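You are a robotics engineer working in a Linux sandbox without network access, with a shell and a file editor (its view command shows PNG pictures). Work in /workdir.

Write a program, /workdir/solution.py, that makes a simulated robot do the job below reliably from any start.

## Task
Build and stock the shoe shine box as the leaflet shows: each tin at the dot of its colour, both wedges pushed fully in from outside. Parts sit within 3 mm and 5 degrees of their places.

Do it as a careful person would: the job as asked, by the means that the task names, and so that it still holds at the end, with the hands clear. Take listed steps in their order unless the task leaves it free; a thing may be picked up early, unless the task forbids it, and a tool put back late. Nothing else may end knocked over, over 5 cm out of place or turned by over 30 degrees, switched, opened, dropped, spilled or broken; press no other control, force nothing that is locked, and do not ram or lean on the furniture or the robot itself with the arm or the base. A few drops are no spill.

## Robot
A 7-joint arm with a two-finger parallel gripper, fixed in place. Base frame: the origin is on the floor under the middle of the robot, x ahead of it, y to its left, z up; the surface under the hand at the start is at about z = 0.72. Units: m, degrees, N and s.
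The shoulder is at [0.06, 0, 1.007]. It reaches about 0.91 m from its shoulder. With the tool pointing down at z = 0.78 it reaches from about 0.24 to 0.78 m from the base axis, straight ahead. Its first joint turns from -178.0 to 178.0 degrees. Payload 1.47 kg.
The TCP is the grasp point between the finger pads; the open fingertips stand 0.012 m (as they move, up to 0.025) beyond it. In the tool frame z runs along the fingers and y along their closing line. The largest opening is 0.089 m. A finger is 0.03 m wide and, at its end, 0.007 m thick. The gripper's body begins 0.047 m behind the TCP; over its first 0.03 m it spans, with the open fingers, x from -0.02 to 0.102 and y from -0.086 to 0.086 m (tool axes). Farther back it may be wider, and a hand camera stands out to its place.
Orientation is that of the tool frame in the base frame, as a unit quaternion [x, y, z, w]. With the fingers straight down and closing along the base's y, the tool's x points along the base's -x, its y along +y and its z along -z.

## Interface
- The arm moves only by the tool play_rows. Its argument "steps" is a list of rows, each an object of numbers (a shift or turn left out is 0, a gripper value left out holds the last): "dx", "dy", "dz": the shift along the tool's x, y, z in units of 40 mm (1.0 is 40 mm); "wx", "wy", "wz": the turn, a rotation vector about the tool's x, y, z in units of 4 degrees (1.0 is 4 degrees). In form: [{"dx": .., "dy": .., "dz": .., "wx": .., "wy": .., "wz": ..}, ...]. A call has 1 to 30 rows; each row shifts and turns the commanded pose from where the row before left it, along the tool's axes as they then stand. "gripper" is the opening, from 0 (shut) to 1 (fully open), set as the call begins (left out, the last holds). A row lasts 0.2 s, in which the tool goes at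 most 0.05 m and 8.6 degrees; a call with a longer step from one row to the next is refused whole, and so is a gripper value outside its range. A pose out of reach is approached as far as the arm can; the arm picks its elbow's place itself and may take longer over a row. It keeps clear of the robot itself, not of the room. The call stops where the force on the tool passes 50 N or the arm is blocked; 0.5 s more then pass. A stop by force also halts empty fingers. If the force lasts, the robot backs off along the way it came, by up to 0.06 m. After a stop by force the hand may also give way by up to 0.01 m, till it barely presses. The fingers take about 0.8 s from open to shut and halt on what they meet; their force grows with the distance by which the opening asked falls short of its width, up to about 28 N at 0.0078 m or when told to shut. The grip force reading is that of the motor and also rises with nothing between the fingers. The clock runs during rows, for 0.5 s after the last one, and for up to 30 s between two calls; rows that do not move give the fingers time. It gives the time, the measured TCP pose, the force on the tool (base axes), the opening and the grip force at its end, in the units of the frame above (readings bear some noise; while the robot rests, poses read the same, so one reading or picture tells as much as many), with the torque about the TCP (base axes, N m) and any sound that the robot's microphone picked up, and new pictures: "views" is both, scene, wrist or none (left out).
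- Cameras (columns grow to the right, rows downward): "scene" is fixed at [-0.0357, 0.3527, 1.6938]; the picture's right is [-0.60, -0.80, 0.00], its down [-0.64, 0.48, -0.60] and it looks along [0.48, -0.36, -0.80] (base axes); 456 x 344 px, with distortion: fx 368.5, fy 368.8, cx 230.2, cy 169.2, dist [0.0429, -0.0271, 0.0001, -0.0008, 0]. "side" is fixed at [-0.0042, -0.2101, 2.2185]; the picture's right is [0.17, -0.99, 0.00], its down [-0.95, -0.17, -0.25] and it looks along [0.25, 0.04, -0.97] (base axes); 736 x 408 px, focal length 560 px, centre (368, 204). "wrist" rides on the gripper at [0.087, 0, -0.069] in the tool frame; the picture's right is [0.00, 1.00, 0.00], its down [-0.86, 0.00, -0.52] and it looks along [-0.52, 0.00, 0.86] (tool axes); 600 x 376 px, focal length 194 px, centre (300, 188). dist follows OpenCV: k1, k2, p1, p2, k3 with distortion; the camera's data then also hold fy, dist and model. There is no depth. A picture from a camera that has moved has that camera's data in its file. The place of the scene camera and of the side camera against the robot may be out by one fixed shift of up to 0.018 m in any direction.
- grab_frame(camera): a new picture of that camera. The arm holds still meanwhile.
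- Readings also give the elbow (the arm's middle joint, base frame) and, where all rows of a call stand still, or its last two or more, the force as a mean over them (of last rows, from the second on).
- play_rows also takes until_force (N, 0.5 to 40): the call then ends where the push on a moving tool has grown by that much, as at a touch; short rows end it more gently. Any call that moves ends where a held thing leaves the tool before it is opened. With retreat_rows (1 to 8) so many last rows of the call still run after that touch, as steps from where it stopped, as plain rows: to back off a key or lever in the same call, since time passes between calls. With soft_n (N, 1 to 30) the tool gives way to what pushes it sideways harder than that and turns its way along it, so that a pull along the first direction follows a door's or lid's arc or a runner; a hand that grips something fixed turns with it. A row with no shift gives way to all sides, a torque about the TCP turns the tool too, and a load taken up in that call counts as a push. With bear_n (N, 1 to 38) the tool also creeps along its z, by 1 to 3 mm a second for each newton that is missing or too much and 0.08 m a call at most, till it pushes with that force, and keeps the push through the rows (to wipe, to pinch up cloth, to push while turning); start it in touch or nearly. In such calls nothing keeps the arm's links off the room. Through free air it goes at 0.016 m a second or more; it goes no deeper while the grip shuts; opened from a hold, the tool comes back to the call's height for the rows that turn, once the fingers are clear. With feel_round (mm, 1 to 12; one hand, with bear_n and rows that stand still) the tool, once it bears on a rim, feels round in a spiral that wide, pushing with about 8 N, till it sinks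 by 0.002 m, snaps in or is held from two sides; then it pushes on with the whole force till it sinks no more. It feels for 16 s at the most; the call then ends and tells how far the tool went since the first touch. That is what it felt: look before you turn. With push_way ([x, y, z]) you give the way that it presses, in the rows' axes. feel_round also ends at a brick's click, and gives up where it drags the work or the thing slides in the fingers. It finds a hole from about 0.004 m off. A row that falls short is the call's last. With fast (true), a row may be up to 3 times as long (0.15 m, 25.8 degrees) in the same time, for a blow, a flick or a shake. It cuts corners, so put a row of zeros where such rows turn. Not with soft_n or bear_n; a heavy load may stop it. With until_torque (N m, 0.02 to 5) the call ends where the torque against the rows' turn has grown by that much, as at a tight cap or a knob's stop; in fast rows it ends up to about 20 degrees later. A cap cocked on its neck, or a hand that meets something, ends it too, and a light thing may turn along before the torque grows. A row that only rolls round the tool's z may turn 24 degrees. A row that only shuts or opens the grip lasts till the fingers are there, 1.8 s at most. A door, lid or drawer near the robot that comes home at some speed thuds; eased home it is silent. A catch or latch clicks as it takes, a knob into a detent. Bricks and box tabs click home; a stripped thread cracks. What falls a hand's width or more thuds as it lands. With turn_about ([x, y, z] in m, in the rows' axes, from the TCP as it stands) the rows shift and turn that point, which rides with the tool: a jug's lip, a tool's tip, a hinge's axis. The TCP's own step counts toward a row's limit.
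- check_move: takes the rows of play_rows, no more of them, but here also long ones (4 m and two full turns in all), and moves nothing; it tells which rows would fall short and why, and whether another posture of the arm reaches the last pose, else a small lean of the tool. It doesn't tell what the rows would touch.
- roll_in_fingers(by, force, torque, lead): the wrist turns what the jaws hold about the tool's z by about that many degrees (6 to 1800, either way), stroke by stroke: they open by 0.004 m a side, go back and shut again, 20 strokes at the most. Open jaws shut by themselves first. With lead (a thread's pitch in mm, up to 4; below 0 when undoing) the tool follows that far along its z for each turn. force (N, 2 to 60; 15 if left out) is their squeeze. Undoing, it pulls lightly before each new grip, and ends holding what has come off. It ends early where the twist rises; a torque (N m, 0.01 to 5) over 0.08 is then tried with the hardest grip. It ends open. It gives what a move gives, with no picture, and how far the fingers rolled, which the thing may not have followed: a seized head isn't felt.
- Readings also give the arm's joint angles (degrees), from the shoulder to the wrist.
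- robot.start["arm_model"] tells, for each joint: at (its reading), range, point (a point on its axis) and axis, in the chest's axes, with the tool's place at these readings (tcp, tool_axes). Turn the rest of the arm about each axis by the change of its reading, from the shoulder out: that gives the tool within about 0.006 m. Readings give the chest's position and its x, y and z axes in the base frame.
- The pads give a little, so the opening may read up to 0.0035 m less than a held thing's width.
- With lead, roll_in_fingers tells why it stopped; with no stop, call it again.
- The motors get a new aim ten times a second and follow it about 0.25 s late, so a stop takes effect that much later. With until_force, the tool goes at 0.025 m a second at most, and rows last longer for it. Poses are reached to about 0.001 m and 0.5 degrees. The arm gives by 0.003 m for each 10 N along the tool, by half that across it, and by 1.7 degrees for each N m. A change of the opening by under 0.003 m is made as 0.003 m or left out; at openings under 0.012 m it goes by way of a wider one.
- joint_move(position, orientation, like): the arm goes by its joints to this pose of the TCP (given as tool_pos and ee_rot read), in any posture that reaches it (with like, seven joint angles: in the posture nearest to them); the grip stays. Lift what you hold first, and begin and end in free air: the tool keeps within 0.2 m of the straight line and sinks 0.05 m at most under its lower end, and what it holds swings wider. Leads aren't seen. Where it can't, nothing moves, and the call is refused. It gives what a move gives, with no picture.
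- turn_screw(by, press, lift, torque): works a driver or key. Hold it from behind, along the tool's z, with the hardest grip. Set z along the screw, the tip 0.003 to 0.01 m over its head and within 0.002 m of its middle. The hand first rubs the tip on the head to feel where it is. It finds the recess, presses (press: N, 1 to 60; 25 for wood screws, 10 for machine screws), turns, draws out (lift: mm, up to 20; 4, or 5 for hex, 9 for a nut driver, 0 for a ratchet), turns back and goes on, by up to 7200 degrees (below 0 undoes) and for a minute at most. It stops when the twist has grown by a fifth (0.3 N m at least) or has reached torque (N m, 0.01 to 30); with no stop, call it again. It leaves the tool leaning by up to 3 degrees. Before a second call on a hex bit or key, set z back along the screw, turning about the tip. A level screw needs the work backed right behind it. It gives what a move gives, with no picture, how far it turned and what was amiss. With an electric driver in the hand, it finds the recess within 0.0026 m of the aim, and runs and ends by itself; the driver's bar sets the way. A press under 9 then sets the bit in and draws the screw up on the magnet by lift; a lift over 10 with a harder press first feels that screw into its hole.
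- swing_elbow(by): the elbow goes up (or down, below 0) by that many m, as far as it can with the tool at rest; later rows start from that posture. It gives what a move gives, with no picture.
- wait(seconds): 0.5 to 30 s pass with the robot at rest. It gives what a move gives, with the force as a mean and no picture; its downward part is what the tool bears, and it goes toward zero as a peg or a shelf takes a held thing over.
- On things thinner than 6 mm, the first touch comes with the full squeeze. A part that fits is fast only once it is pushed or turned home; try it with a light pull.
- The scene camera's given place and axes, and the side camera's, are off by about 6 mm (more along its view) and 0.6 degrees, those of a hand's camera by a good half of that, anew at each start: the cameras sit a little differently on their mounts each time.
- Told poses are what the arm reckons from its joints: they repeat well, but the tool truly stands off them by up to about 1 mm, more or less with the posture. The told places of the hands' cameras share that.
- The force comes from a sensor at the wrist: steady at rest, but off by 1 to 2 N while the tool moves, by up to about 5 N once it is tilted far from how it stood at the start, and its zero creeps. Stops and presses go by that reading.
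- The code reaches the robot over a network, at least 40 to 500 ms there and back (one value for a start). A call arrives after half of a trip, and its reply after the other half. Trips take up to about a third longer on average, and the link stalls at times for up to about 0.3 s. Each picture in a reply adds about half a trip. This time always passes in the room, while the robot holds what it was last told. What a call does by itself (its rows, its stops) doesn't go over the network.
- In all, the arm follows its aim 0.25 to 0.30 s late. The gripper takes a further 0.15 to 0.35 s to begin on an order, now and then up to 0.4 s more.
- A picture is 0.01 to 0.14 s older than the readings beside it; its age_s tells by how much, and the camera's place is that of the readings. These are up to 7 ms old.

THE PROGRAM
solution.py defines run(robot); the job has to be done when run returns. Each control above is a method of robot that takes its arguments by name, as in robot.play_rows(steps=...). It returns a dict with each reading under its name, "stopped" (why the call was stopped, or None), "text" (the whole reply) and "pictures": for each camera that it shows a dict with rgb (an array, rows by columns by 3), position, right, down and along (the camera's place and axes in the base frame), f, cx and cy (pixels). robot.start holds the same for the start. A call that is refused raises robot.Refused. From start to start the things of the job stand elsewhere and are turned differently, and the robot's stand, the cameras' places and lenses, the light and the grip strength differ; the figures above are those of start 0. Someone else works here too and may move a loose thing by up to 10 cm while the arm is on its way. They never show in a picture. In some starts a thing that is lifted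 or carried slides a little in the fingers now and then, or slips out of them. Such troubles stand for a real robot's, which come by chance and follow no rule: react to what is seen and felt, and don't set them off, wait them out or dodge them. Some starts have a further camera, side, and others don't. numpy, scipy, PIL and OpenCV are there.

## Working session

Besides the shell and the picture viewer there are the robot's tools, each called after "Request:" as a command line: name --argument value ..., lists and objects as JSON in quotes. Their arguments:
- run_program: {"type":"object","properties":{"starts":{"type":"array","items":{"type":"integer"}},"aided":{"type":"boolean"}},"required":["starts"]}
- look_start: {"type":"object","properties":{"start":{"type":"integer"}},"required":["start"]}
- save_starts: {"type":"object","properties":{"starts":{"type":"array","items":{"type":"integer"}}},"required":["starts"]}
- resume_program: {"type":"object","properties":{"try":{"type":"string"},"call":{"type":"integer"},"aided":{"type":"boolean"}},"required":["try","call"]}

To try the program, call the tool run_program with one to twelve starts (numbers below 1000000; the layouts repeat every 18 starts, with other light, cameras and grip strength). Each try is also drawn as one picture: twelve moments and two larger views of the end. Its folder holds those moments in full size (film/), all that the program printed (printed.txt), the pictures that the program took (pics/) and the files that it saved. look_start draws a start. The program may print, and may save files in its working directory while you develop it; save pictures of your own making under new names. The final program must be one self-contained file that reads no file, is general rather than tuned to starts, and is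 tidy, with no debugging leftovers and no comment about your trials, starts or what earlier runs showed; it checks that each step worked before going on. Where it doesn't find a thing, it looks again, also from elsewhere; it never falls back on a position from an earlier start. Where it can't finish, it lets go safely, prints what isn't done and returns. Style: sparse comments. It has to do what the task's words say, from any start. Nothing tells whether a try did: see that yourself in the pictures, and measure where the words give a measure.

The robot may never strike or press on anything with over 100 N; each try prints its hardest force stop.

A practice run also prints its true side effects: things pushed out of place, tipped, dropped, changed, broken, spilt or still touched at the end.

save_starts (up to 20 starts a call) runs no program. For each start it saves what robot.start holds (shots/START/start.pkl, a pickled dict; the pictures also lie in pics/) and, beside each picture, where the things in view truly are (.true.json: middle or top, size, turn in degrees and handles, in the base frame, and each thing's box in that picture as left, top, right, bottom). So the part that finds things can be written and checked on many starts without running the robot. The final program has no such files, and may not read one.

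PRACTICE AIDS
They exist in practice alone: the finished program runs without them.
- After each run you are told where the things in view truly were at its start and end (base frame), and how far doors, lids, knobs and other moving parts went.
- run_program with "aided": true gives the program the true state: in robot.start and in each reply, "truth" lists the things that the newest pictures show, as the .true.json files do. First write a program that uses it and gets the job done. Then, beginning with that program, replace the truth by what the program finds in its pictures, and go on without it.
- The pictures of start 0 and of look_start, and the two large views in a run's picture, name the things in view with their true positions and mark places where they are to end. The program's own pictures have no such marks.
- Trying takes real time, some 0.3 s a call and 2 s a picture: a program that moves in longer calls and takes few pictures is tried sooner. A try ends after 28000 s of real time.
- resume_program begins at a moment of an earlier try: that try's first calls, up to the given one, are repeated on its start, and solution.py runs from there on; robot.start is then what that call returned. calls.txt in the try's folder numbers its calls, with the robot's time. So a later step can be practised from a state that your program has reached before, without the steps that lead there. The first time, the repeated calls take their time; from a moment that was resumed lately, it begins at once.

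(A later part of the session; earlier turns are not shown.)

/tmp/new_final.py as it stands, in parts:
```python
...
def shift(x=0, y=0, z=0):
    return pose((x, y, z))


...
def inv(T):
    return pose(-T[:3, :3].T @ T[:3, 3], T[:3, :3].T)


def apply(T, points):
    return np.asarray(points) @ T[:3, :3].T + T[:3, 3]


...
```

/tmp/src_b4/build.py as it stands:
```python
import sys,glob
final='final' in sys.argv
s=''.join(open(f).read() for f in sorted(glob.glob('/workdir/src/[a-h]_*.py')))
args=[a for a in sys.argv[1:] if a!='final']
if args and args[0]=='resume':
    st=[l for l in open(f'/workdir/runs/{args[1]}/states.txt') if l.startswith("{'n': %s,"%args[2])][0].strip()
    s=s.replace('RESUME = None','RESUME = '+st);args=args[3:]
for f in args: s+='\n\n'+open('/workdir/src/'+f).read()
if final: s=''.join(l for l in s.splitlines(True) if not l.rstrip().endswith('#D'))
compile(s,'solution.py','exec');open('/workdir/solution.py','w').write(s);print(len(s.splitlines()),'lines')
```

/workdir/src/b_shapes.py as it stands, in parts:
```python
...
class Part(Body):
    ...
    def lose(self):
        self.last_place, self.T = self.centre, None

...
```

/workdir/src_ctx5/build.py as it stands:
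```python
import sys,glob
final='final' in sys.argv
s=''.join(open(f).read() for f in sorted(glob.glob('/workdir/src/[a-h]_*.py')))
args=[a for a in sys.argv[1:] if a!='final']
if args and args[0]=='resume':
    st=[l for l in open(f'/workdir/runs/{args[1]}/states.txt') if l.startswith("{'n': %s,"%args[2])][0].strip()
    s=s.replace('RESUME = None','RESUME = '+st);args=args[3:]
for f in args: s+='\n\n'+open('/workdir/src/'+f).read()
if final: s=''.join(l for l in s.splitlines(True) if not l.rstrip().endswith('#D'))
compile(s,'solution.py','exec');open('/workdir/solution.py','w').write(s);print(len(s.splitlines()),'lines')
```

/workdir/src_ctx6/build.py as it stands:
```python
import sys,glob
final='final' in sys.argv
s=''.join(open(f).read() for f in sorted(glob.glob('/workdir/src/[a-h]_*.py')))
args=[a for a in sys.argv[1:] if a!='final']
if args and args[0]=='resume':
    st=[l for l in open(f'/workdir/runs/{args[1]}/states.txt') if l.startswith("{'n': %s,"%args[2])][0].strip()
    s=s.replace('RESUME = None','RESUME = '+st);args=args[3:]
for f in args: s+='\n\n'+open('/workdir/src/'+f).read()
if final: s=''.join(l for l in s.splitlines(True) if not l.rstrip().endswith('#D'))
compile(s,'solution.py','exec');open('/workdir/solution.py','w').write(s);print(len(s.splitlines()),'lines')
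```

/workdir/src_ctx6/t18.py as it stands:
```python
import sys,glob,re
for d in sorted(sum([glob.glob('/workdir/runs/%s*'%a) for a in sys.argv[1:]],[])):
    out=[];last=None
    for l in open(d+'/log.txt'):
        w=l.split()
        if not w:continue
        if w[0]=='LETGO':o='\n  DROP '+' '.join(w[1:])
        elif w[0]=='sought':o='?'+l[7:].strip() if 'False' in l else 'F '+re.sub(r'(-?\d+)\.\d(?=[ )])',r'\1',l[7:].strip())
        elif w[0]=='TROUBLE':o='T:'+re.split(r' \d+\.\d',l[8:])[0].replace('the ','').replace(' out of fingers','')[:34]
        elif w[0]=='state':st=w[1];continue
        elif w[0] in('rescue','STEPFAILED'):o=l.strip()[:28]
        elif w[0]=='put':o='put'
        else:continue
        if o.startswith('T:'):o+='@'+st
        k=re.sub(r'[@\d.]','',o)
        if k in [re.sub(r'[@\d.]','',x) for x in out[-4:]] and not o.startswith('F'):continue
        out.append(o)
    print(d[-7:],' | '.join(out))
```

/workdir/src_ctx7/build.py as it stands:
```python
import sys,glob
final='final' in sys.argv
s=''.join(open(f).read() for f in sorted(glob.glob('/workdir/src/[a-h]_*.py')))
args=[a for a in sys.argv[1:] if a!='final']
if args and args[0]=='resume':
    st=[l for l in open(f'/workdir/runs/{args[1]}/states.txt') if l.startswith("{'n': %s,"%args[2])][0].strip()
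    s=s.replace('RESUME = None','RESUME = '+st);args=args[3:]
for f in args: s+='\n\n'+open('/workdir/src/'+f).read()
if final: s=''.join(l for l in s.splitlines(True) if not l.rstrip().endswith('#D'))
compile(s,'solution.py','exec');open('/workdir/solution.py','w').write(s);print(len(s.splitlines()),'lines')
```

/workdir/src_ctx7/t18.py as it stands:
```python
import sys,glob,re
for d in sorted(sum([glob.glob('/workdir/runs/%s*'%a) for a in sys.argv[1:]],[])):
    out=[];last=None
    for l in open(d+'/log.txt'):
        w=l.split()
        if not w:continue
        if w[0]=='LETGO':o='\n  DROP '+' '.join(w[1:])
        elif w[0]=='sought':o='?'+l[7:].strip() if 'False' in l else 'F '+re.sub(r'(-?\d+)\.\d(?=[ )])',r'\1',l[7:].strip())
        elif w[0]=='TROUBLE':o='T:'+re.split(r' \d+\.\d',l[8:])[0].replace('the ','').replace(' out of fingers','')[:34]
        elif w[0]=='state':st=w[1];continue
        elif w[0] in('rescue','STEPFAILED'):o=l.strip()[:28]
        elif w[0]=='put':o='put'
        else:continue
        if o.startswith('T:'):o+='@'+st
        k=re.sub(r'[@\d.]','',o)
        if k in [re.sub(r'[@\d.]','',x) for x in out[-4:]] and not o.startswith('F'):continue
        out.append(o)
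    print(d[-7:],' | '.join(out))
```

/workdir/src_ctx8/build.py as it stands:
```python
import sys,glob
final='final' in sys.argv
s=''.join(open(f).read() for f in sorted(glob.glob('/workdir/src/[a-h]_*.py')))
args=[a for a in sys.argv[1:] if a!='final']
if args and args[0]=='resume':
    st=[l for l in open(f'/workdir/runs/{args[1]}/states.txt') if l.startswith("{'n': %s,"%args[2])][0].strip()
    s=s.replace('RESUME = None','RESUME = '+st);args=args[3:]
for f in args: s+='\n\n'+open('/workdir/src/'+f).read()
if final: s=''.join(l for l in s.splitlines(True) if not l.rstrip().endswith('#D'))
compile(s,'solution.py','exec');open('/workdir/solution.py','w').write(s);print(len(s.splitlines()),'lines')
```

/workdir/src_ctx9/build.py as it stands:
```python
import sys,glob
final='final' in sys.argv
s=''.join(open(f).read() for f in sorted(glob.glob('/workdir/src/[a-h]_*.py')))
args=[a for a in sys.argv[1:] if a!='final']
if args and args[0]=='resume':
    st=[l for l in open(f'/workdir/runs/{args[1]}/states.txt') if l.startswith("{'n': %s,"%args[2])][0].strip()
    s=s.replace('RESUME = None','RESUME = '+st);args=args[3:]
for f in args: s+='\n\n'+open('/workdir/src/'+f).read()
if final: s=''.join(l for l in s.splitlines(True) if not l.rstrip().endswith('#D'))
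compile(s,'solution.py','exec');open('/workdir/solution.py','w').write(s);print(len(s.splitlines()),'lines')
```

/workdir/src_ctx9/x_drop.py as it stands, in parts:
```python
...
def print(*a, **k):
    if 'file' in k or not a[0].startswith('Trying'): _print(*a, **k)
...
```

```bash
cd /workdir; python src/t18.py 025; for r in 025_start158 022_start137; do echo == $r; grep -n "dauber does not sit" -B16 -A14 runs/$r/log.txt | cut -c1-150; done; python - <<'E'
S=[eval(l) for l in open('/workdir/runs/025_start154/states.txt')]
print([(s['n'],sum(x is not None for x in s['seats'])) for s in S])
E
```

```text
start154 F beige brush 0.75 | T:no grip gets beige brush to its pl@169 | rescue beige brush True | put | F beige brush 0.65
start158 T:dauber does not sit in its place@247 | put
start159 F red brush 0.65 | put
start160 F red brush 0.64 | F black brush 0.77 | put | F black brush 0.65 | T:top bar slipped@412 | F top bar 0.91
start161 F red brush 0.66 | put
start162 T:top bar slipped@317 | F top bar 0.91 | put
start163 put
start164 F dauber 0.58 | T:bottle slipped@255 | F bottle 0.88 | F bottle 0.75 | put | T:end panel slipped@426 | F end panel 0.72
== 025_start158
101-  gauge [0.58 0.18 0.22 0.24 0.26] (-0.1 0.0 -0.1 0.0 -0.1 0.0) 
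102-  anchor 0.94 (0.1 0.1 -0.1 0.0 -0.0 -0.0)
103-  peck [ 0.18  0.08 12.22]  push [ 0.08 -0.22  0.22]
104-  review bottle 1 0.92 (0.5 -0.3 -0.4 0.2 -0.1 -0.0) 0.91 (0.7 -0.2 -0.5 0.3 -0.4 -0.1)
105-state 247 458.2
106-plan dauber [0, 1] 2.02 effort 0 2
107-take dauber grip (-0.0 0.0 89.0 180.0 -0.0 0.0) tilt 0 t 458.2
108-  confirm 0.76 (0.0 -0.7 -0.0 -0.0 -0.1 -0.0) [0.76 0.77 0.49]
109-  confirm 0.78 (0.3 -0.3 -0.0 -0.0 0.1 -0.1) [0.78 0.76 0.79]
110-  gauge [0.75 0.45 0.43 0.36 0.47] (0.0 0.0 0.1 0.0 0.0 0.0) 
111-  anchor 0.98 (-0.3 -0.0 -0.0 0.0 0.0 0.0)
112-  gauge [0.76 0.55 0.46 0.58 0.64] (0.1 0.0 0.1 0.0 -0.0 -0.0) 
113-  anchor 0.97 (0.2 -0.2 0.1 0.0 -0.0 -0.0)
114-  peck [ 0.4  -0.01 -0.81]  push [ 0.9  -0.11 -0.81]
115-  review dauber 1 0.34 (-0.4 -0.6 0.1 -0.1 -0.0 0.0) 0.48 (0.2 0.0 0.4 1.4 -1.2 -0.1)
116-  review dauber 3 0.34 (-0.4 -0.5 0.1 0.1 -0.1 0.0) 0.71 (-1.2 0.3 -0.1 2.4 3.8 -0.0)
117:TROUBLE the dauber does not sit in its place 507.6 277 None [-0.4  0.5  0.2]
118-state 279 510.7
119-state 279 510.7
120-blocking ['dauber'] True
121-plan dauber [0, 1] 2.05 effort 0 2
122-take dauber grip (-0.0 0.0 89.0 0.0 180.0 0.0) tilt 5 t 510.7
123-  confirm 0.78 (0.5 -0.2 0.0 -0.1 0.1 0.1) [0.78 0.44 0.54]
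124-  confirm 0.84 (-0.1 -0.1 -0.0 0.0 0.1 -0.0) [0.84 0.84 0.49]
125-  gauge [0.74 0.43 0.3  0.33 0.48] (-0.0 -0.1 -0.0 0.0 0.0 0.0) 
126-  anchor 0.97 (-0.3 -0.0 -0.0 0.0 -0.0 0.0)
127-  gauge [0.78 0.58 0.42 0.56 0.57] (0.0 0.1 0.0 0.0 -0.1 -0.0) 
128-  anchor 0.97 (0.2 -0.0 -0.0 0.0 -0.0 -0.0)
129-  peck [ 0.59 -0.21 -0.1 ]  push [ 0.59  0.19 -0.1 ]
130-  review dauber 1 0.8 (0.0 -0.1 -0.1 0.1 0.0 -0.0) 0.74 (0.2 -0.0 -0.1 0.1 -0.2 -0.0)
131-state 300 543.8
== 022_start137
158-  peck [-0.53 -1.02 12.96] 
159-  peck [ 1.87 -1.52 12.56] 
160-  peck [-0.63  0.68 12.06]  push [-0.33  0.38 11.66]
161-  peck [ 0.27 -1.82 10.66]  push [ 1.07 -2.02  9.86]
162-  peck [ 1.97 -0.32  9.56]  push [ 2.37 -0.82  7.66]
163-  peck [-0.73 -0.32  6.56]  push [-0.43 -1.02  4.36]
164-  review dauber 1 0.27 (-0.3 -0.5 0.0 -0.0 -0.0 -0.0) 0.44 (-1.2 -2.4 11.5 -1.6 2.2 -0.1)
165-  review dauber 3 0.29 (0.4 0.0 -0.0 0.1 0.0 0.0) 0.34 (-1.8 -2.7 -0.3 -1.8 2.2 -0.1)
166-state 473 995.2
167-  review black brush 1 0.92 (0.3 -0.4 -0.1 0.0 0.0 -0.0) 0.92 (0.5 -0.3 -0.3 0.3 0.1 -0.0)
168-  review beige brush 1 0.81 (-0.6 -0.5 -0.2 0.0 -0.0 -0.0) 0.82 (-1.1 1.8 3.5 -0.4 0.7 0.3)
169-  review beige brush 3 0.83 (-0.4 -0.3 -0.2 0.1 0.0 0.1) 0.84 (-0.7 0.6 -0.9 1.8 0.4 0.2)
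170-  review bottle 3 0.73 (0.8 -0.7 -0.4 -0.1 0.2 0.0) 0.75 (0.5 -0.9 -0.7 -0.3 0.6 0.4)
171-  review bottle 3 0.82 (0.2 -0.4 -0.6 0.1 0.1 -0.0) 0.86 (0.2 -0.0 -1.4 0.8 0.2 -0.2)
172-  review dauber 3 0.15 (0.1 -0.2 0.0 0.1 0.0 -0.0) 0.19 (2.0 1.6 0.6 2.0 -0.9 -0.0)
173-  review dauber 5 0.03 (0.4 0.2 -0.0 0.0 0.1 0.0) 0.12 (0.3 0.7 12.3 1.5 0.3 0.1)
174:TROUBLE the dauber does not sit in its place 1014.2 486 None [0.3 0.3 0.2]
175-state 488 1016.9
176-  lead dauber 0.59 (-70.2 -89.7 5.8 20.1 81.9 -25.2)
177-  lead dauber 0.31 (-67.8 -87.7 5.1 63.7 70.7 -65.6)
178-  lead dauber 0.22 (147.3 276.0 -22.5 -0.2 -1.4 0.0)
179-  lead dauber 0.13 (51.6 -655.7 -28.1 -114.2 6.6 131.8)
180-sought dauber 0.58 (-68.6 -88.9 4.0 102.3 -41.1 125.9)
181-state 549 1215.6
182-plan dauber [0, 6, 1] 12.02 effort 4944 38
183-take dauber grip (20.0 0.0 72.0 -0.0 -90.0 -0.0) tilt 8 t 1215.6
184-  confirm 0.66 (0.2 0.4 0.8 -0.2 -0.2 -0.0) [0.66 0.63 0.66]
185-  confirm 0.68 (0.4 0.1 -0.1 -0.1 -0.4 -0.0) [0.68 0.59 0.67]
186-  gauge [0.65 0.43 0.34 0.32 0.43] (-0.1 -0.2 -0.2 0.0 -0.1 0.0) 
187-  put down (2.3 -0.6 0.8 -0.2 0.2 0.0)
188-  lies 0.82 (1.2 -0.5 -1.6 -0.2 -1.5 0.0)
[(42, 0), (68, 1), (92, 2), (117, 3), (142, 4), (145, 4), (169, 5), (171, 5), (171, 5), (196, 6), (219, 7), (244, 8), (329, 9), (333, 9), (354, 10), (375, 11), (395, 11), (420, 12), (450, 13), (453, 13), (476, 14), (476, 14), (501, 15), (525, 16), (537, 16), (561, 17), (561, 17)]
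```

```bash
cd /workdir && mkdir -p runs/tmp154 && python - <<'E'
S=[eval(l) for l in open('/workdir/runs/025_start154/states.txt')]
s=[s for s in S if s['n']==333][0];s['n']=326
open('/workdir/runs/tmp154/states.txt','w').write(repr(s)+'\n')
E
cat > src/x_154.py <<'E'
_restore = restore
def restore(job, parts):
    d = _restore(job, parts); job.aim = job.tool
    p = max((p for p in job.parts if p.name == 'end panel'), key=lambda p: apply(inv(job.frame), p.centre)[1])
    p.T = job.frame @ shift(0.03, 0.15, 0); p.lose()
    return d
E
python src/build.py resume tmp154 326 x_154.py; sed -n 316,327p runs/024_start154/calls.txt
```

```text
1981 lines
316 671.1 s grab_frame
317 672.7 s play_rows
318 673.0 s grab_frame
319 675.8 s play_rows
320 677.3 s play_rows
321 679.0 s play_rows
322 681.1 s play_rows
323 682.9 s joint_move
324 684.0 s play_rows
325 685.5 s play_rows
326 686.6 s play_rows
327 689.1 s joint_move
```

Request:
resume_program --try "024_start154" --call 326

```text
start 154: the program ran to its end; ended at 1212 s after 257 calls; force stops 0; side effects: none; picture: runs/026_start154/film.png
truly, at the start (base frame, m): pine end panel middle [0.307, 0.576, 0.807], turned -45.0 degrees; dark side slat middle [0.29, 0.474, 0.748], turned 45.0 degrees; dark wedge middle [0.219, 0.347, 0.739], turned -113.0 degrees; black buffing brush middle [0.663, -0.06, 0.746], turned -131.0 degrees; white cream bottle middle [0.728, 0.146, 0.768], turned -137.0 degrees; pine end panel middle [0.675, 0.209, 0.807], turned -45.0 degrees; dark side slat middle [0.573, 0.191, 0.748], turned 45.0 degrees; dark wedge middle [0.577, 0.091, 0.739], turned -72.0 degrees; beige buffing brush middle [0.88, 0.089, 0.736], turned -130.0 degrees; white cream bottle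 middle [0.591, -0.01, 0.768], turned -16.0 degrees; black polish tin middle [0.219, 0.594, 0.757], turned -123.0 degrees; brown polish tin middle [0.283, 0.658, 0.757], turned -123.0 degrees; red polish tin middle [0.177, 0.636, 0.757], turned -123.0 degrees; blue polish tin middle [0.24, 0.7, 0.757], turned -123.0 degrees; round polish dauber middle [0.774, 0.166, 0.777], turned -45.0 degrees; pine top bar middle [0.532, 0.433, 0.748], turned -45.0 degrees
truly, at the end (base frame, m): pine end panel middle [0.331, 0.427, 0.815], turned -45.0 degrees; dark side slat middle [0.479, 0.38, 0.792], turned -45.0 degrees; dark wedge middle [0.332, 0.426, 0.878], turned 135.0 degrees; black buffing brush middle [0.354, 0.356, 0.754], turned -45.0 degrees; white cream bottle middle [0.493, 0.316, 0.776], turned -124.0 degrees; pine end panel middle [0.526, 0.232, 0.815], turned -45.0 degrees; dark side slat middle [0.377, 0.279, 0.792], turned -45.0 degrees; dark wedge middle [0.525, 0.232, 0.878], turned -45.0 degrees; beige buffing brush middle [0.429, 0.279, 0.754], turned 135.0 degrees; white cream bottle middle [0.526, 0.283, 0.776], turned -31.0 degrees; black polish tin middle [0.378, 0.426, 0.765], turned -134.0 degrees; brown polish tin middle [0.404, 0.4, 0.765], turned -134.0 degrees; red polish tin middle [0.43, 0.374, 0.765], turned -134.0 degrees; blue polish tin middle [0.456, 0.348, 0.765], turned -135.0 degrees; round polish dauber middle [0.484, 0.231, 0.785], turned -73.0 degrees; pine top bar middle [0.429, 0.329, 0.867], turned -45.0 degrees
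Trying again: the wedge is not where it was.
The box is built and stocked.
```

```bash
cd /workdir; for f in $(grep -l "hand met something\|fingers missed" runs/01[6-9]*/log.txt runs/02*/log.txt); do echo "$f $(grep -c 'hand met' $f) $(grep -c 'fingers missed' $f) $(tail -n1 ${f%log.txt}printed.txt | cut -c1-70)"; done; echo; for f in runs/020*/printed.txt runs/018*/printed.txt; do echo "$f $(grep -c slipped $f) $(tail -n1 $f | cut -c1-90)"; done; cat src/x_drop.py
```

```text
runs/017_start74/log.txt 0 1 The box is built and stocked.
runs/017_start82/log.txt 1 0 The box is built and stocked.
runs/017_start86/log.txt 0 1 The box is built and stocked.
runs/017_start89/log.txt 25 0 The box is built and stocked.
runs/018_start100/log.txt 0 1 Stopped: the brown tin was not found. Not fitted: brown tin, black tin
runs/020_start108/log.txt 0 1 The box is built and stocked.
runs/020_start109/log.txt 9 2 The box is built and stocked.
runs/020_start110/log.txt 0 3 The box is built and stocked.
runs/020_start121/log.txt 1 1 The box is built and stocked.

runs/020_start108/printed.txt 0 The box is built and stocked.
runs/020_start109/printed.txt 0 The box is built and stocked.
runs/020_start110/printed.txt 0 The box is built and stocked.
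runs/020_start111/printed.txt 0 The box is built and stocked.
runs/020_start113/printed.txt 0 The box is built and stocked.
runs/020_start115/printed.txt 0 The box is built and stocked.
runs/020_start117/printed.txt 0 The box is built and stocked.
runs/020_start121/printed.txt 0 The box is built and stocked.
runs/018_start100/printed.txt 0 Stopped: the brown tin was not found. Not fitted: brown tin, black tin, red tin, blue tin,
runs/018_start101/printed.txt 0 
runs/018_start102/printed.txt 0 
runs/018_start104/printed.txt 0 The box is built and stocked.
runs/018_start93/printed.txt 2 The box is built and stocked.
runs/018_start94/printed.txt 0 
runs/018_start95/printed.txt 0 The box is built and stocked.
runs/018_start96/printed.txt 0 The box is built and stocked.
runs/018_start98/printed.txt 0 
runs/018_start99/printed.txt 1 The box is built and stocked.
# practice only: lets go of some parts in mid-carry, to exercise the recovery
ODDS = {"tin": .15, "brush": .3, "bottle": .25, "dauber": .5, "panel": .3, "slat": .3, "bar": .4, "wedge": .35, "footrest": .5}
_print = print
def print(*a, **k):
    if 'file' in k or not a[0].startswith('Trying'): _print(*a, **k)
class Job(Job):
    rng, dropped, TRIES = None, [], 5
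    def travel(self, goal):
        self.rng = self.rng or np.random.default_rng(int(self.robot.start['pictures']['wrist']['rgb'].sum()))
        p = self.held
        if p and p not in self.dropped and np.linalg.norm((goal - self.tool)[:3, 3]) > .08:
            self.dropped.append(p)
            if self.rng.random() < ODDS[p.name.split()[-1]]:
                stop = self.route(goal)[0]
                mid = self.joints + self.rng.uniform(.1, .8) * (stop - self.joints)
                self.swing(mid)
                way = unit((tool_at(stop) - self.tool)[:3, 3]) @ self.aim[:3, :3] * .012 / .04
                log('LETGO', p.name, (apply(inv(self.frame) @ self.tool @ self.hold, p.shape.centre) * 1e3).round())
                self.read(self.robot.play_rows(steps=[dict(zip(('dx', 'dy', 'dz'), way.tolist()))] * 3, gripper=(self.width + .012) / FULL_OPENING))
                self.aim = self.tool
                self.grip(0)
                self.check()
        super().travel(goal)
    def look(self):
        r = self.robot.grab_frame(camera="wrist"); t = r.get('truth') or []
        for x in (t['things'] if isinstance(t, dict) else t): self.true.append(x)
        return View(r["pictures"]["wrist"], self.opening)
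    def look_for(self, part):
        self.true = []
        super().look_for(part)
        seen = {(tuple((apply(inv(self.frame), np.array(x['centre'])) * 1e3).round().astype(int).tolist()), x.get('tilt')) for x in self.true if all(w in x['name'] for w in part.name.split())}
        log('  TRUE', part.T is not None and (apply(inv(self.frame), part.centre) * 1e3).round(), part.T is not None and round(angle(part.T[:3, 2], Z)), seen)
    true = []
    def complete(self, step):
        try: super().complete(step)
        except Trouble as e:
            log('STEPFAILED', e); _print('STEP FAILED', e)
            if step[0].name in ('end panel', 'top bar'): raise
```

```bash
cd /workdir && ls src && ls runs | tail -30
```

```text
__pycache__
a_geom.py
b_shapes.py
build.py
c_see.py
cal0.py
cal1.py
d_arm.py
dev.py
e_move.py
ed.py
ends.py
f_scene.py
g_grasp.py
h.py
h_job.py
lay.py
mock.py
mont.py
o1.py
t1.py
t10.py
t11.py
t12.py
t13.py
t14.py
t15.py
t16.py
t17.py
t18.py
t19.py
t2.py
t20.py
t21.py
t22.py
t23.py
t24.py
t25.py
t26.py
t27.py
t28.py
t29.py
t3.py
t30.py
t31.py
t4.py
t5.py
t6.py
t7.py
t8.py
t9.py
util.py
x_154.py
x_base.py
x_drop.py
x_hand.py
x_kin.py
x_survey.py
x_wedge.py
022_start135
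022_start136
022_start137
022_start141
023_start142
023_start143
023_start144
023_start145
023_start146
023_start147
023_start148
023_start149
024_start150
024_start151
024_start152
024_start153
024_start154
024_start155
024_start156
024_start157
025_start154
025_start158
025_start159
025_start160
025_start161
025_start162
025_start163
025_start164
026_start154
tmp154
```

```bash
cd /workdir && export OMP_NUM_THREADS=1 OPENBLAS_NUM_THREADS=1 && python src/build.py final && wc solution.py && awk 'length>120' solution.py | head && cp solution.py solution_final_ctx11a.py && cp -r src src_ctx10
```

```text
1909 lines
 1909 12113 96738 solution.py
```

```bash
cd /workdir && cat src/h_job.py
```

```text
# ---------------------------------------------------------------- the job

class Seat:
    """Where one of some like parts belongs: at a pose in the anchor's frame, reached along way over the length run.

    push is the force with which it is pressed home.
    """

    def __init__(self, choices, anchor, place, yaw, run, push, way=-Z):
        self.name, self.choices, self.anchor, self.part, self.put_off = choices[0].name, choices, anchor, None, 0
        self.local, self.run, self.push, self.local_way = pose(MM * np.array(place)) @ turn(Z, yaw), run * MM, push, way

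    @property
    def T(self):
        return self.anchor.part.T @ self.local

    @property
    def way(self):
        return self.anchor.part.T[:3, :3] @ self.local_way

    @property
    def sideways(self):
        return not self.local_way[2]

    def ghost(self, T):
        return Body(self.name, self.choices[0].shape, T)

    def holds(self, T):
        distance, degrees = apart(T, self.T, self.part.shape.centre)
        return distance < 0.0026 and degrees < 4.5


def spiral(count, along, across):
    """Offsets that fill an ellipse from its middle outward."""
    return [pose(np.sqrt(k) * (np.cos(2.4 * k) * along + np.sin(2.4 * k) * across)) for k in range(count)]


class Job(Planner):
    HOVER, TRIES = 0.008, 7

    def __init__(self, robot):
        super().__init__(robot)
        self.steps, self.origin = [], None

    def prepare(self):
        tins = {c: Part(f"{c} tin", kind) for c, kind in TIN_KINDS.items()}
        brushes = {c: Part(f"{c} brush", BRUSH_KINDS[c]) for c in ("red", "beige", "black")}
        bar, footrest, dauber = Part("top bar", BAR_KIND), Part("footrest", FOOTREST_KIND), Part("dauber", DAUBER_KIND)
        slats, panels, bottles, wedges = ([Part(name, kind), Part(name, kind)] for name, kind in (
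            ("slat", SLAT_KIND), ("end panel", PANEL_KIND), ("bottle", BOTTLE_KIND), ("wedge", WEDGE_KIND)))
        dots = self.survey([bar, *slats, *panels, footrest, Part("bowl", BOWL_KIND), *brushes.values(), *bottles,
                            *list(tins.values())[::-1], dauber, *wedges])
        base = Seat([self.plate], None, (0, 0, 0), 0, 0, 0)
        base.part = self.plate
        ends = [Seat(panels, base, (0, y, -DEPTH), yaw, DEPTH, 12) for y, yaw in ((SPAN, 0), (-SPAN, 180))]
        top = Seat([bar], base, (0, 0, 119 - DEPTH), 90, 36, 8)
        self.steps = [
            [Seat([tins[c]], base, (x, y, 28 - DEPTH), 0, DEPTH, 10) for c, (x, y) in zip(dots, TIN_SLOTS)],
            [Seat([brushes[c]], base, (x, y, -DEPTH), 90, DEPTH, 5) for c, (x, y) in POCKETS.items()]
            + [Seat(bottles, base, (x, y, -DEPTH), 0, DEPTH, 12) for x, y in BOTTLE_HOLES]
            + [Seat([dauber], base, (*DAUBER_HOLE, -DEPTH), 0, DEPTH, 6)],
            ends,
            [Seat(slats, base, (x, 0, 36 - DEPTH), 90, 34, 8) for x in (72, -72)],
            [top],
            [Seat(wedges, end, (0, -1.3, 131), -90, 31, 6, -Y) for end in ends],
            [Seat([footrest], top, (0, 0, 12), 180, 10, 8)]]
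        self.dots = dots  #D
        for s, i in zip(sum(self.steps, []), RESUME['seats'] if RESUME else []): s.part = i and self.parts[i]  #D

    def confirm(self, part, views):
        """Takes a new look at the part that is to be picked, and refines its pose."""
        views.append(self.look())
        starts = [(part.T @ shift(x), x and 0.06) for x in (0, -0.0045, 0.0045)]  # ribs and tufts repeat along x
        merit, T = self.favourite(part, starts, views[-1:], (3, 3, 0.5, 1, 1, 3))
        log('  confirm', round(merit, 2), show(inv(part.T) @ T), self.merits)  #D
        moved = all(apart(T, start, part.shape.centre)[0] > 0.004 for start, _ in starts)
        if moved or merit < (0.08 if part.misses_at(T) else 0.17):
            part.miss()
            raise Trouble(f"the {part.name} is not where it was")
        part.T = self.judge(part, T, views, (1, 1, 0.3, 0.3, 0.3, 1), (3, 2, 2))[1]

    def take(self, part, grip):
        spin, tool, width, slack = grip
        back, views = spin @ tool @ shift(z=-Site.BACK), []
        log('take', part.name, 'grip', show(tool), 'tilt', round(angle((part.T @ spin @ tool)[:3, 2], -Z)), 't', self.reply['time_s'])  #D
        self.grip(width + PLAY)
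        self.travel(self.over(part.T @ back))
        self.confirm(part, views)
        known = self.standing()
        self.recheck(views, part.centre, 0.18, self.GONE)
        if self.standing() != known:
            raise Trouble(f"something near the {part.name} has moved")
        self.creep(part.T @ back)
        self.confirm(part, views)
        self.creep(part.T @ spin @ tool, 0.0025)
        self.grip(0)
        if not width - slack < self.opening < width + 0.004:
            log('  gripped', self.opening, self.force)  #D
            self.grip(width + PLAY)
            self.slide(part.T @ back)
            part.miss()
            raise Trouble(f"the fingers missed the {part.name}")
        off = inv(self.tool) @ part.T @ spin @ tool
        self.held, self.width, self.origin = part, width, (part.T, spin)
        self.hold = twist(np.r_[off[:3, 3] * (1, 0, 1), rotvec(off) * (0, 1, 0)]) @ inv(tool)
        if not self.slide(shift(z=0.015) @ self.aim, 0.005, until_force=15):
            self.release(PLAY)
            part.miss()
            raise Trouble(f"the {part.name} is caught")
        part.misses.clear()
        self.rise()

    def gauge(self, view, doubt=1):
        """Looks whether the held part has slid out along the fingers or turned in them, and how it sits now."""
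        part, tool = self.held, view.hand.T
        loose = (0.5 * doubt, 0.3, 0.7, 0.15, 0.5 * doubt ** 2, 0.15)
        starts = [(tool @ shift(z=slid) @ self.hold, slid and 0.1 + 10 * slid) for slid in np.linspace(0, 0.012, 5)]
        starts += [(tool @ turn(Y, degrees) @ self.hold, 0.1) for degrees in (-6, 6) if doubt > 1]
        _, T = self.favourite(part, starts, [view], loose, (3 * doubt, 3, 2), tool[:3, :3])
        log('  gauge', self.merits, show(inv(tool) @ T @ inv(self.hold)), 'SLID' * int(_ != self.merits[0]))  #D
        dump(self, 'gauge', part, tool @ self.hold, view)  #D
        self.hold = inv(tool) @ T

    def locate(self, anchor, views, doubt=1):
        """Refines the pose of a part that others go onto. A panel may lean."""
        lean = 0.5 if anchor.kind is PANEL_KIND else 0.05
        loose = doubt * np.array((0.7, 0.7, 0.3, lean, 0.05, 0.15))
        merit, T = self.judge(anchor, anchor.T, views, loose, (4 * doubt, 4, 2.5, 2))
        log('  anchor', round(merit, 2), show(inv(anchor.T) @ T))  #D
        if merit > self.LIKELY:
            anchor.T = T

    def sight(self, seat, doubt=1):
        view = self.look()
        self.gauge(view, doubt - 0.5 * (self.held.kind is PANEL_KIND))  # pine over pine shows only faint edges
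        self.locate(seat.anchor.part, [view], doubt)

    def back_off(self):
        self.slide(self.aim @ shift(z=-Site.BACK), 0.01)
        self.rise()

    def release(self, play):
        part = self.held
        part.T, self.held = self.tool @ self.hold, None
        self.grip(self.width + play)
        self.back_off()

    def put_down(self, T, spin, doubt=1):
        part = self.held
        self.travel(self.over(T @ spin @ inv(self.hold)))
        self.gauge(self.look(), doubt)
        tool = T @ spin @ inv(self.hold)
        self.slide(shift(z=0.015) @ tool, until_force=6)
        self.slide(shift(z=-0.008) @ tool, 0.002, until_force=3)
        log('  put down', show(inv(T @ spin) @ self.tool @ self.hold))  #D
        self.release(PLAY)
        merit, part.T = self.judge(part, T, [self.look()], (5, 5, 1, 4, 4, 6), (10, 6, 4, 2.5, 2))
        log('  lies', round(merit, 2), show(inv(T) @ part.T))  #D
        if merit < self.SURE:
            part.lose()

    def short_of(self, tool, way):
        return (tool - self.tool)[:3, 3] @ way

    def press(self, seat, home):
        """Lowers the held part into its seat. While it lands on the rim, it is tried again a little aside.

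        A part that has slid unseen reaches the bottom up to 7 mm early.
        """
        across = unit((seat.T[:3, 1] if abs(home[2, 1]) > 0.7 else home[:3, 1]) * (1, 1, 0))
        jams = 0
        for aside in spiral(20, 0.85 * MM * np.cross(across, Z), 0.45 * MM * across):
            above, below = (shift(z=z) @ aside @ home for z in (seat.run + self.HOVER, -0.013))
            self.slide(above)
            self.slide(below, 0.0015, until_force=4)
            log('  peck', 1e3 * (self.tool - home)[:3, 3], '' if self.stopped else 'free', end='')  #D
            if self.stopped and self.short_of(home, -Z) < 0.88 * seat.run:
                self.slide(below, 0.001, until_force=seat.push)
                log(' push', 1e3 * (self.tool - home)[:3, 3], end='')  #D
            log('')  #D
            if self.short_of(home, -Z) < 0.007:
                return True
            jams += self.short_of(home, -Z) < 0.65 * seat.run
            self.slide(shift(z=above[2, 3] - self.aim[2, 3]) @ self.aim, 0.006)
            self.recentre()
            if jams == 5:
                break
        return False

    def shove(self, seat, home, past):
        """Pushes a wedge up to its head. That makes the panel sway, so the hand then eases back with it."""
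        self.slide(pose(past * seat.way) @ home, 0.0015, until_force=seat.push)
        log('  shove', 1e3 * (self.tool - home)[:3, 3] @ seat.T[:3, :3], self.stopped is not None, self.force @ seat.T[:3, :3])  #D
        return self.short_of(home, seat.way) < 0.002 and self.slide(home, 0.0006)

    def drive(self, seat, home):
        """Feels for the top bar with the held wedge, and slides it along that into the panel."""
        outside = pose(-seat.run * seat.way)
        if not self.slide(shift(z=-0.008) @ outside @ home, 0.001, until_force=3):
            log('  touch', 1e3 * (self.tool - home)[2, 3])  #D
            home = shift(z=self.tool[2, 3] - home[2, 3] + 0.0005) @ home
        for aside in (0, 1.5, -1.5):
            beside = pose(aside * MM * np.cross(seat.way, Z)) @ home
            self.slide(outside @ beside, 0.004)
            if self.shove(seat, beside, 0.002):
                return True
            self.slide(outside @ beside, 0.002)
            self.recentre()
        self.slide(shift(z=self.HOVER) @ self.aim)
        return False

    def insert(self, seat, spin):
        def home():
            return seat.T @ spin @ inv(self.hold)

        def hover():
            return pose(self.HOVER * Z - seat.run * seat.way) @ home()

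        part = self.held
        self.travel(self.over(hover()))
        self.sight(seat)
        self.slide(shift(z=self.aim[2, 3] - hover()[2, 3]) @ hover())
        if not self.slide(hover(), until_force=6) and self.short_of(hover(), -Z) > 0.007:
            seat.put_off += 1
            raise Trouble(f"the {seat.name} met something on its way")
        for doubt in (1, 3):
            self.sight(seat, doubt)
            if (self.drive if seat.sideways else self.press)(seat, home()):
                self.release(LET_GO)
                part.T, part.seated, seat.part = seat.T, True, part
                return self.review([seat])
        raise Trouble(f"the {seat.name} does not go in")

    def nudge(self, seat, past):
        """Pushes a wedge that stands out with the shut fingertips."""
        at_head = seat.T @ shift(WEDGE.bounds[0, 0] - 0.0155, 0, 0.005 + finger_reach(0))
        homes = [at_head @ turn(Z, yaw) @ DOWN for yaw in (0, 180)]
        home = homes[np.argmin(np.nan_to_num(np.abs(postures(homes)[:, 6]), nan=np.inf))]
        outside = pose(-seat.run * seat.way) @ home
        self.grip(0)
        self.travel(self.over(outside))
        self.creep(outside)
        self.shove(seat, home, past)
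        self.slide(pose(-0.01 * seat.way) @ self.aim, 0.002)
        self.rise()

    def find_at(self, seat, views):
        """How well the views show the part of a seat, its pose, and whether they leave a doubt that it sits."""
        part = seat.part
        if seat.sideways:
            self.locate(seat.anchor.part, views)
        kept = self.judge(part, seat.T, views, (0.7, 0.7, 0.7, 0.5, 0.5, 0.5), (3, 2.5, 2))
        best = max((self.judge(part, pose(-out * seat.way) @ seat.T, views, (2, 2, 2, 3, 3, 3), (5, 3, 2))
                    for out in np.arange(0, seat.run, 0.004)), key=lambda c: c[0])
        log('  review', part.name, len(views), round(kept[0], 2), show(inv(seat.T) @ kept[1]), round(best[0], 2), show(inv(seat.T) @ best[1]))  #D
        dump(self, 'seated', part, seat.T, views[-1])  #D
        merit, T = best if best[0] > kept[0] + 0.12 else kept
        return merit, T, merit < self.SURE or not seat.holds(T) or (best[0] > merit and not seat.holds(best[1]))

    def inspect(self, seat, views):
        merit, T, doubtful = self.find_at(seat, views)
        if doubtful:
            views += self.look_at(apply(seat.T, seat.part.shape.centre), 0.2, self.facing + np.array([-60, 60]))
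            merit, T, _ = self.find_at(seat, views)
        return merit, T

    def review(self, seats):
        """Checks by sight that the parts sit in these seats. Those that don't count as loose again."""
        views = [self.look()]
        for seat in seats:
            part, (merit, T) = seat.part, self.inspect(seat, views)
            for past in (0.003, 0.006, 0.012) if seat.sideways else ():
                if merit > self.LIKELY and (seat.T - T)[:3, 3] @ seat.way > 0.0012:
                    self.nudge(seat, past)
                    views = [self.look()]
                    merit, T = self.inspect(seat, views)
            if merit < 0.2 or not seat.holds(T):
                part.T, part.seated, seat.part = T, False, None
                if merit < self.SURE:
                    part.lose()
                raise Trouble(f"the {seat.name} does not sit in its place")

    def relocate(self, part, move):
        self.take(part, move.grip)
        self.put_down(move.stop, move.spin)
        self.regain()

    def in_the_way(self, seat):
        """The loose parts that lie where a part would come into the seat."""
        outside = pose(-seat.run * seat.way) @ seat.T
        ghosts = [seat.ghost(T) for T in (seat.T, outside, shift(z=0.02) @ outside, shift(z=0.05) @ outside)]
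        return [part for part in self.standing() if not part.seated and any(part.gap(g, MM) < MM for g in ghosts)]

    def pick_for(self, seat):
        """Chooses the part for a seat, and clears any other out of its way."""
        def bother(part):
            if part.T is None:
                return np.inf
            return np.linalg.norm(part.centre - seat.T[:3, 3]) + (not part.upright) + 2 * (part not in blocking)

        blocking = self.in_the_way(seat)
        chosen = min((part for part in seat.choices if not part.seated), key=bother)
        if blocking: log('blocking', [p.name for p in blocking], chosen in blocking)  #D
        for part in blocking:
            if part is not chosen and part.T is not None:
                move = self.plan_rescue(part)
                if not move:
                    seat.put_off += 1
                    raise Trouble(f"the {part.name} lies in the way of the {seat.name}")
                self.relocate(part, move)
        return chosen

    def fill(self, seat):
        part = self.pick_for(seat)
        for attempt in range(6):
            if part.T is None:
                self.look_for(part)
            if part.T is None:
                raise Trouble(f"the {part.name} was not found")
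            move = self.plan(part, Site(self, part, seat.T, seat.way, seat.run + 0.004, LET_GO))
            if not move and seat.put_off and not attempt:
                move = self.plan_rescue(part)
                log('rescue', part.name, bool(move))  #D
            if not move:
                break
            if move.stop is None:
                self.take(part, move.grip)
                return self.insert(seat, move.spin)
            self.relocate(part, move)
        seat.put_off += 1
        raise Trouble(f"no grip gets the {part.name} to its place")

    def make_way(self, step):
        """Moves aside the parts of later steps that this one would shut in."""
        ghosts = [seat.ghost(seat.T) for seat in step]
        later = self.steps[self.steps.index(step) + 1:]
        for part in self.standing():
            near = part.T is not None and any(part.gap(ghost, 0.1) < 0.1 for ghost in ghosts)
            if near and not part.seated and any(part in seat.choices for seats in later for seat in seats):
                move = self.plan_aside(part, ghosts)
                if move:
                    self.relocate(part, move)

    def let_go(self):
        """Lowers the held part till it touches, and leaves it there."""
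        part = self.held
        if part:
            with suppress(Trouble):
                self.slide(shift(z=-0.25) @ self.aim, 0.004, until_force=3)
                self.release(PLAY)
                part.lose()

    def withdraw(self):
        """Lifts the hand clear, and puts what it holds back."""
        with suppress(Trouble):
            self.slide(shift(z=0.01) @ self.aim, 0.005)
            self.rise()
            if self.held:
                self.put_down(*self.origin, doubt=3)
        self.let_go()

    def advance(self, step):
        """Fills the step's open seats; one that could not be filled waits for the others."""
        self.regain()
        if not any(seat.part for seat in step):
            self.make_way(step)
        for seat in sorted(step, key=lambda seat: seat.put_off):
            if seat.part is None:
                keep(self)  #D
                self.fill(seat)
                self.regain()
        keep(self)  #D
        if step[0].sideways and not self.steps[-1][0].part:
            self.nudge(step[0], 0.0008)  # pushing in the second wedge eases the first
        if len(step) > 1:
            self.look_at(np.mean([seat.part.centre for seat in step], axis=0), 0.25, [self.facing])
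            self.review(step)

    def complete(self, step):
        """Works at the step till it is done, or till too much has gone wrong with no further seat filled."""
        troubles = Counter()
        while True:
            try:
                return self.advance(step)
            except Trouble as trouble:
                log("TROUBLE", trouble, self.reply["time_s"], self.robot.n, self.stopped, self.force)  #D
                self.withdraw()
                keep(self)  #D
                open_seats = sum(seat.part is None for seat in step)
                troubles[open_seats] += 1
                if troubles[open_seats] > self.TRIES + open_seats:
                    raise
                print(f"Trying again: {trouble}.")

    def build(self):
        for step in self.steps:
            if all(seat.part for seat in step): continue  #D
            self.complete(step)
        self.complete(self.steps[-2])  # the footrest may have shaken the wedges

    def undone(self):
        missing = [seat.name for step in self.steps for seat in step if seat.part is None]
        return ", ".join(missing) or ("the last check" if self.steps else "the whole job")


def run(robot):
    robot = Counted(robot)  #D
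    job = Job(robot)
    try:
        job.prepare()
        job.build()
        print("The box is built and stocked.")
    except (Trouble, robot.Refused) as trouble:
        job.let_go()
        print(f"Stopped: {trouble}. Not done: {job.undone()}.")
    log('time', job.reply['time_s'], 'cpu', round(time.process_time()))  #D
```

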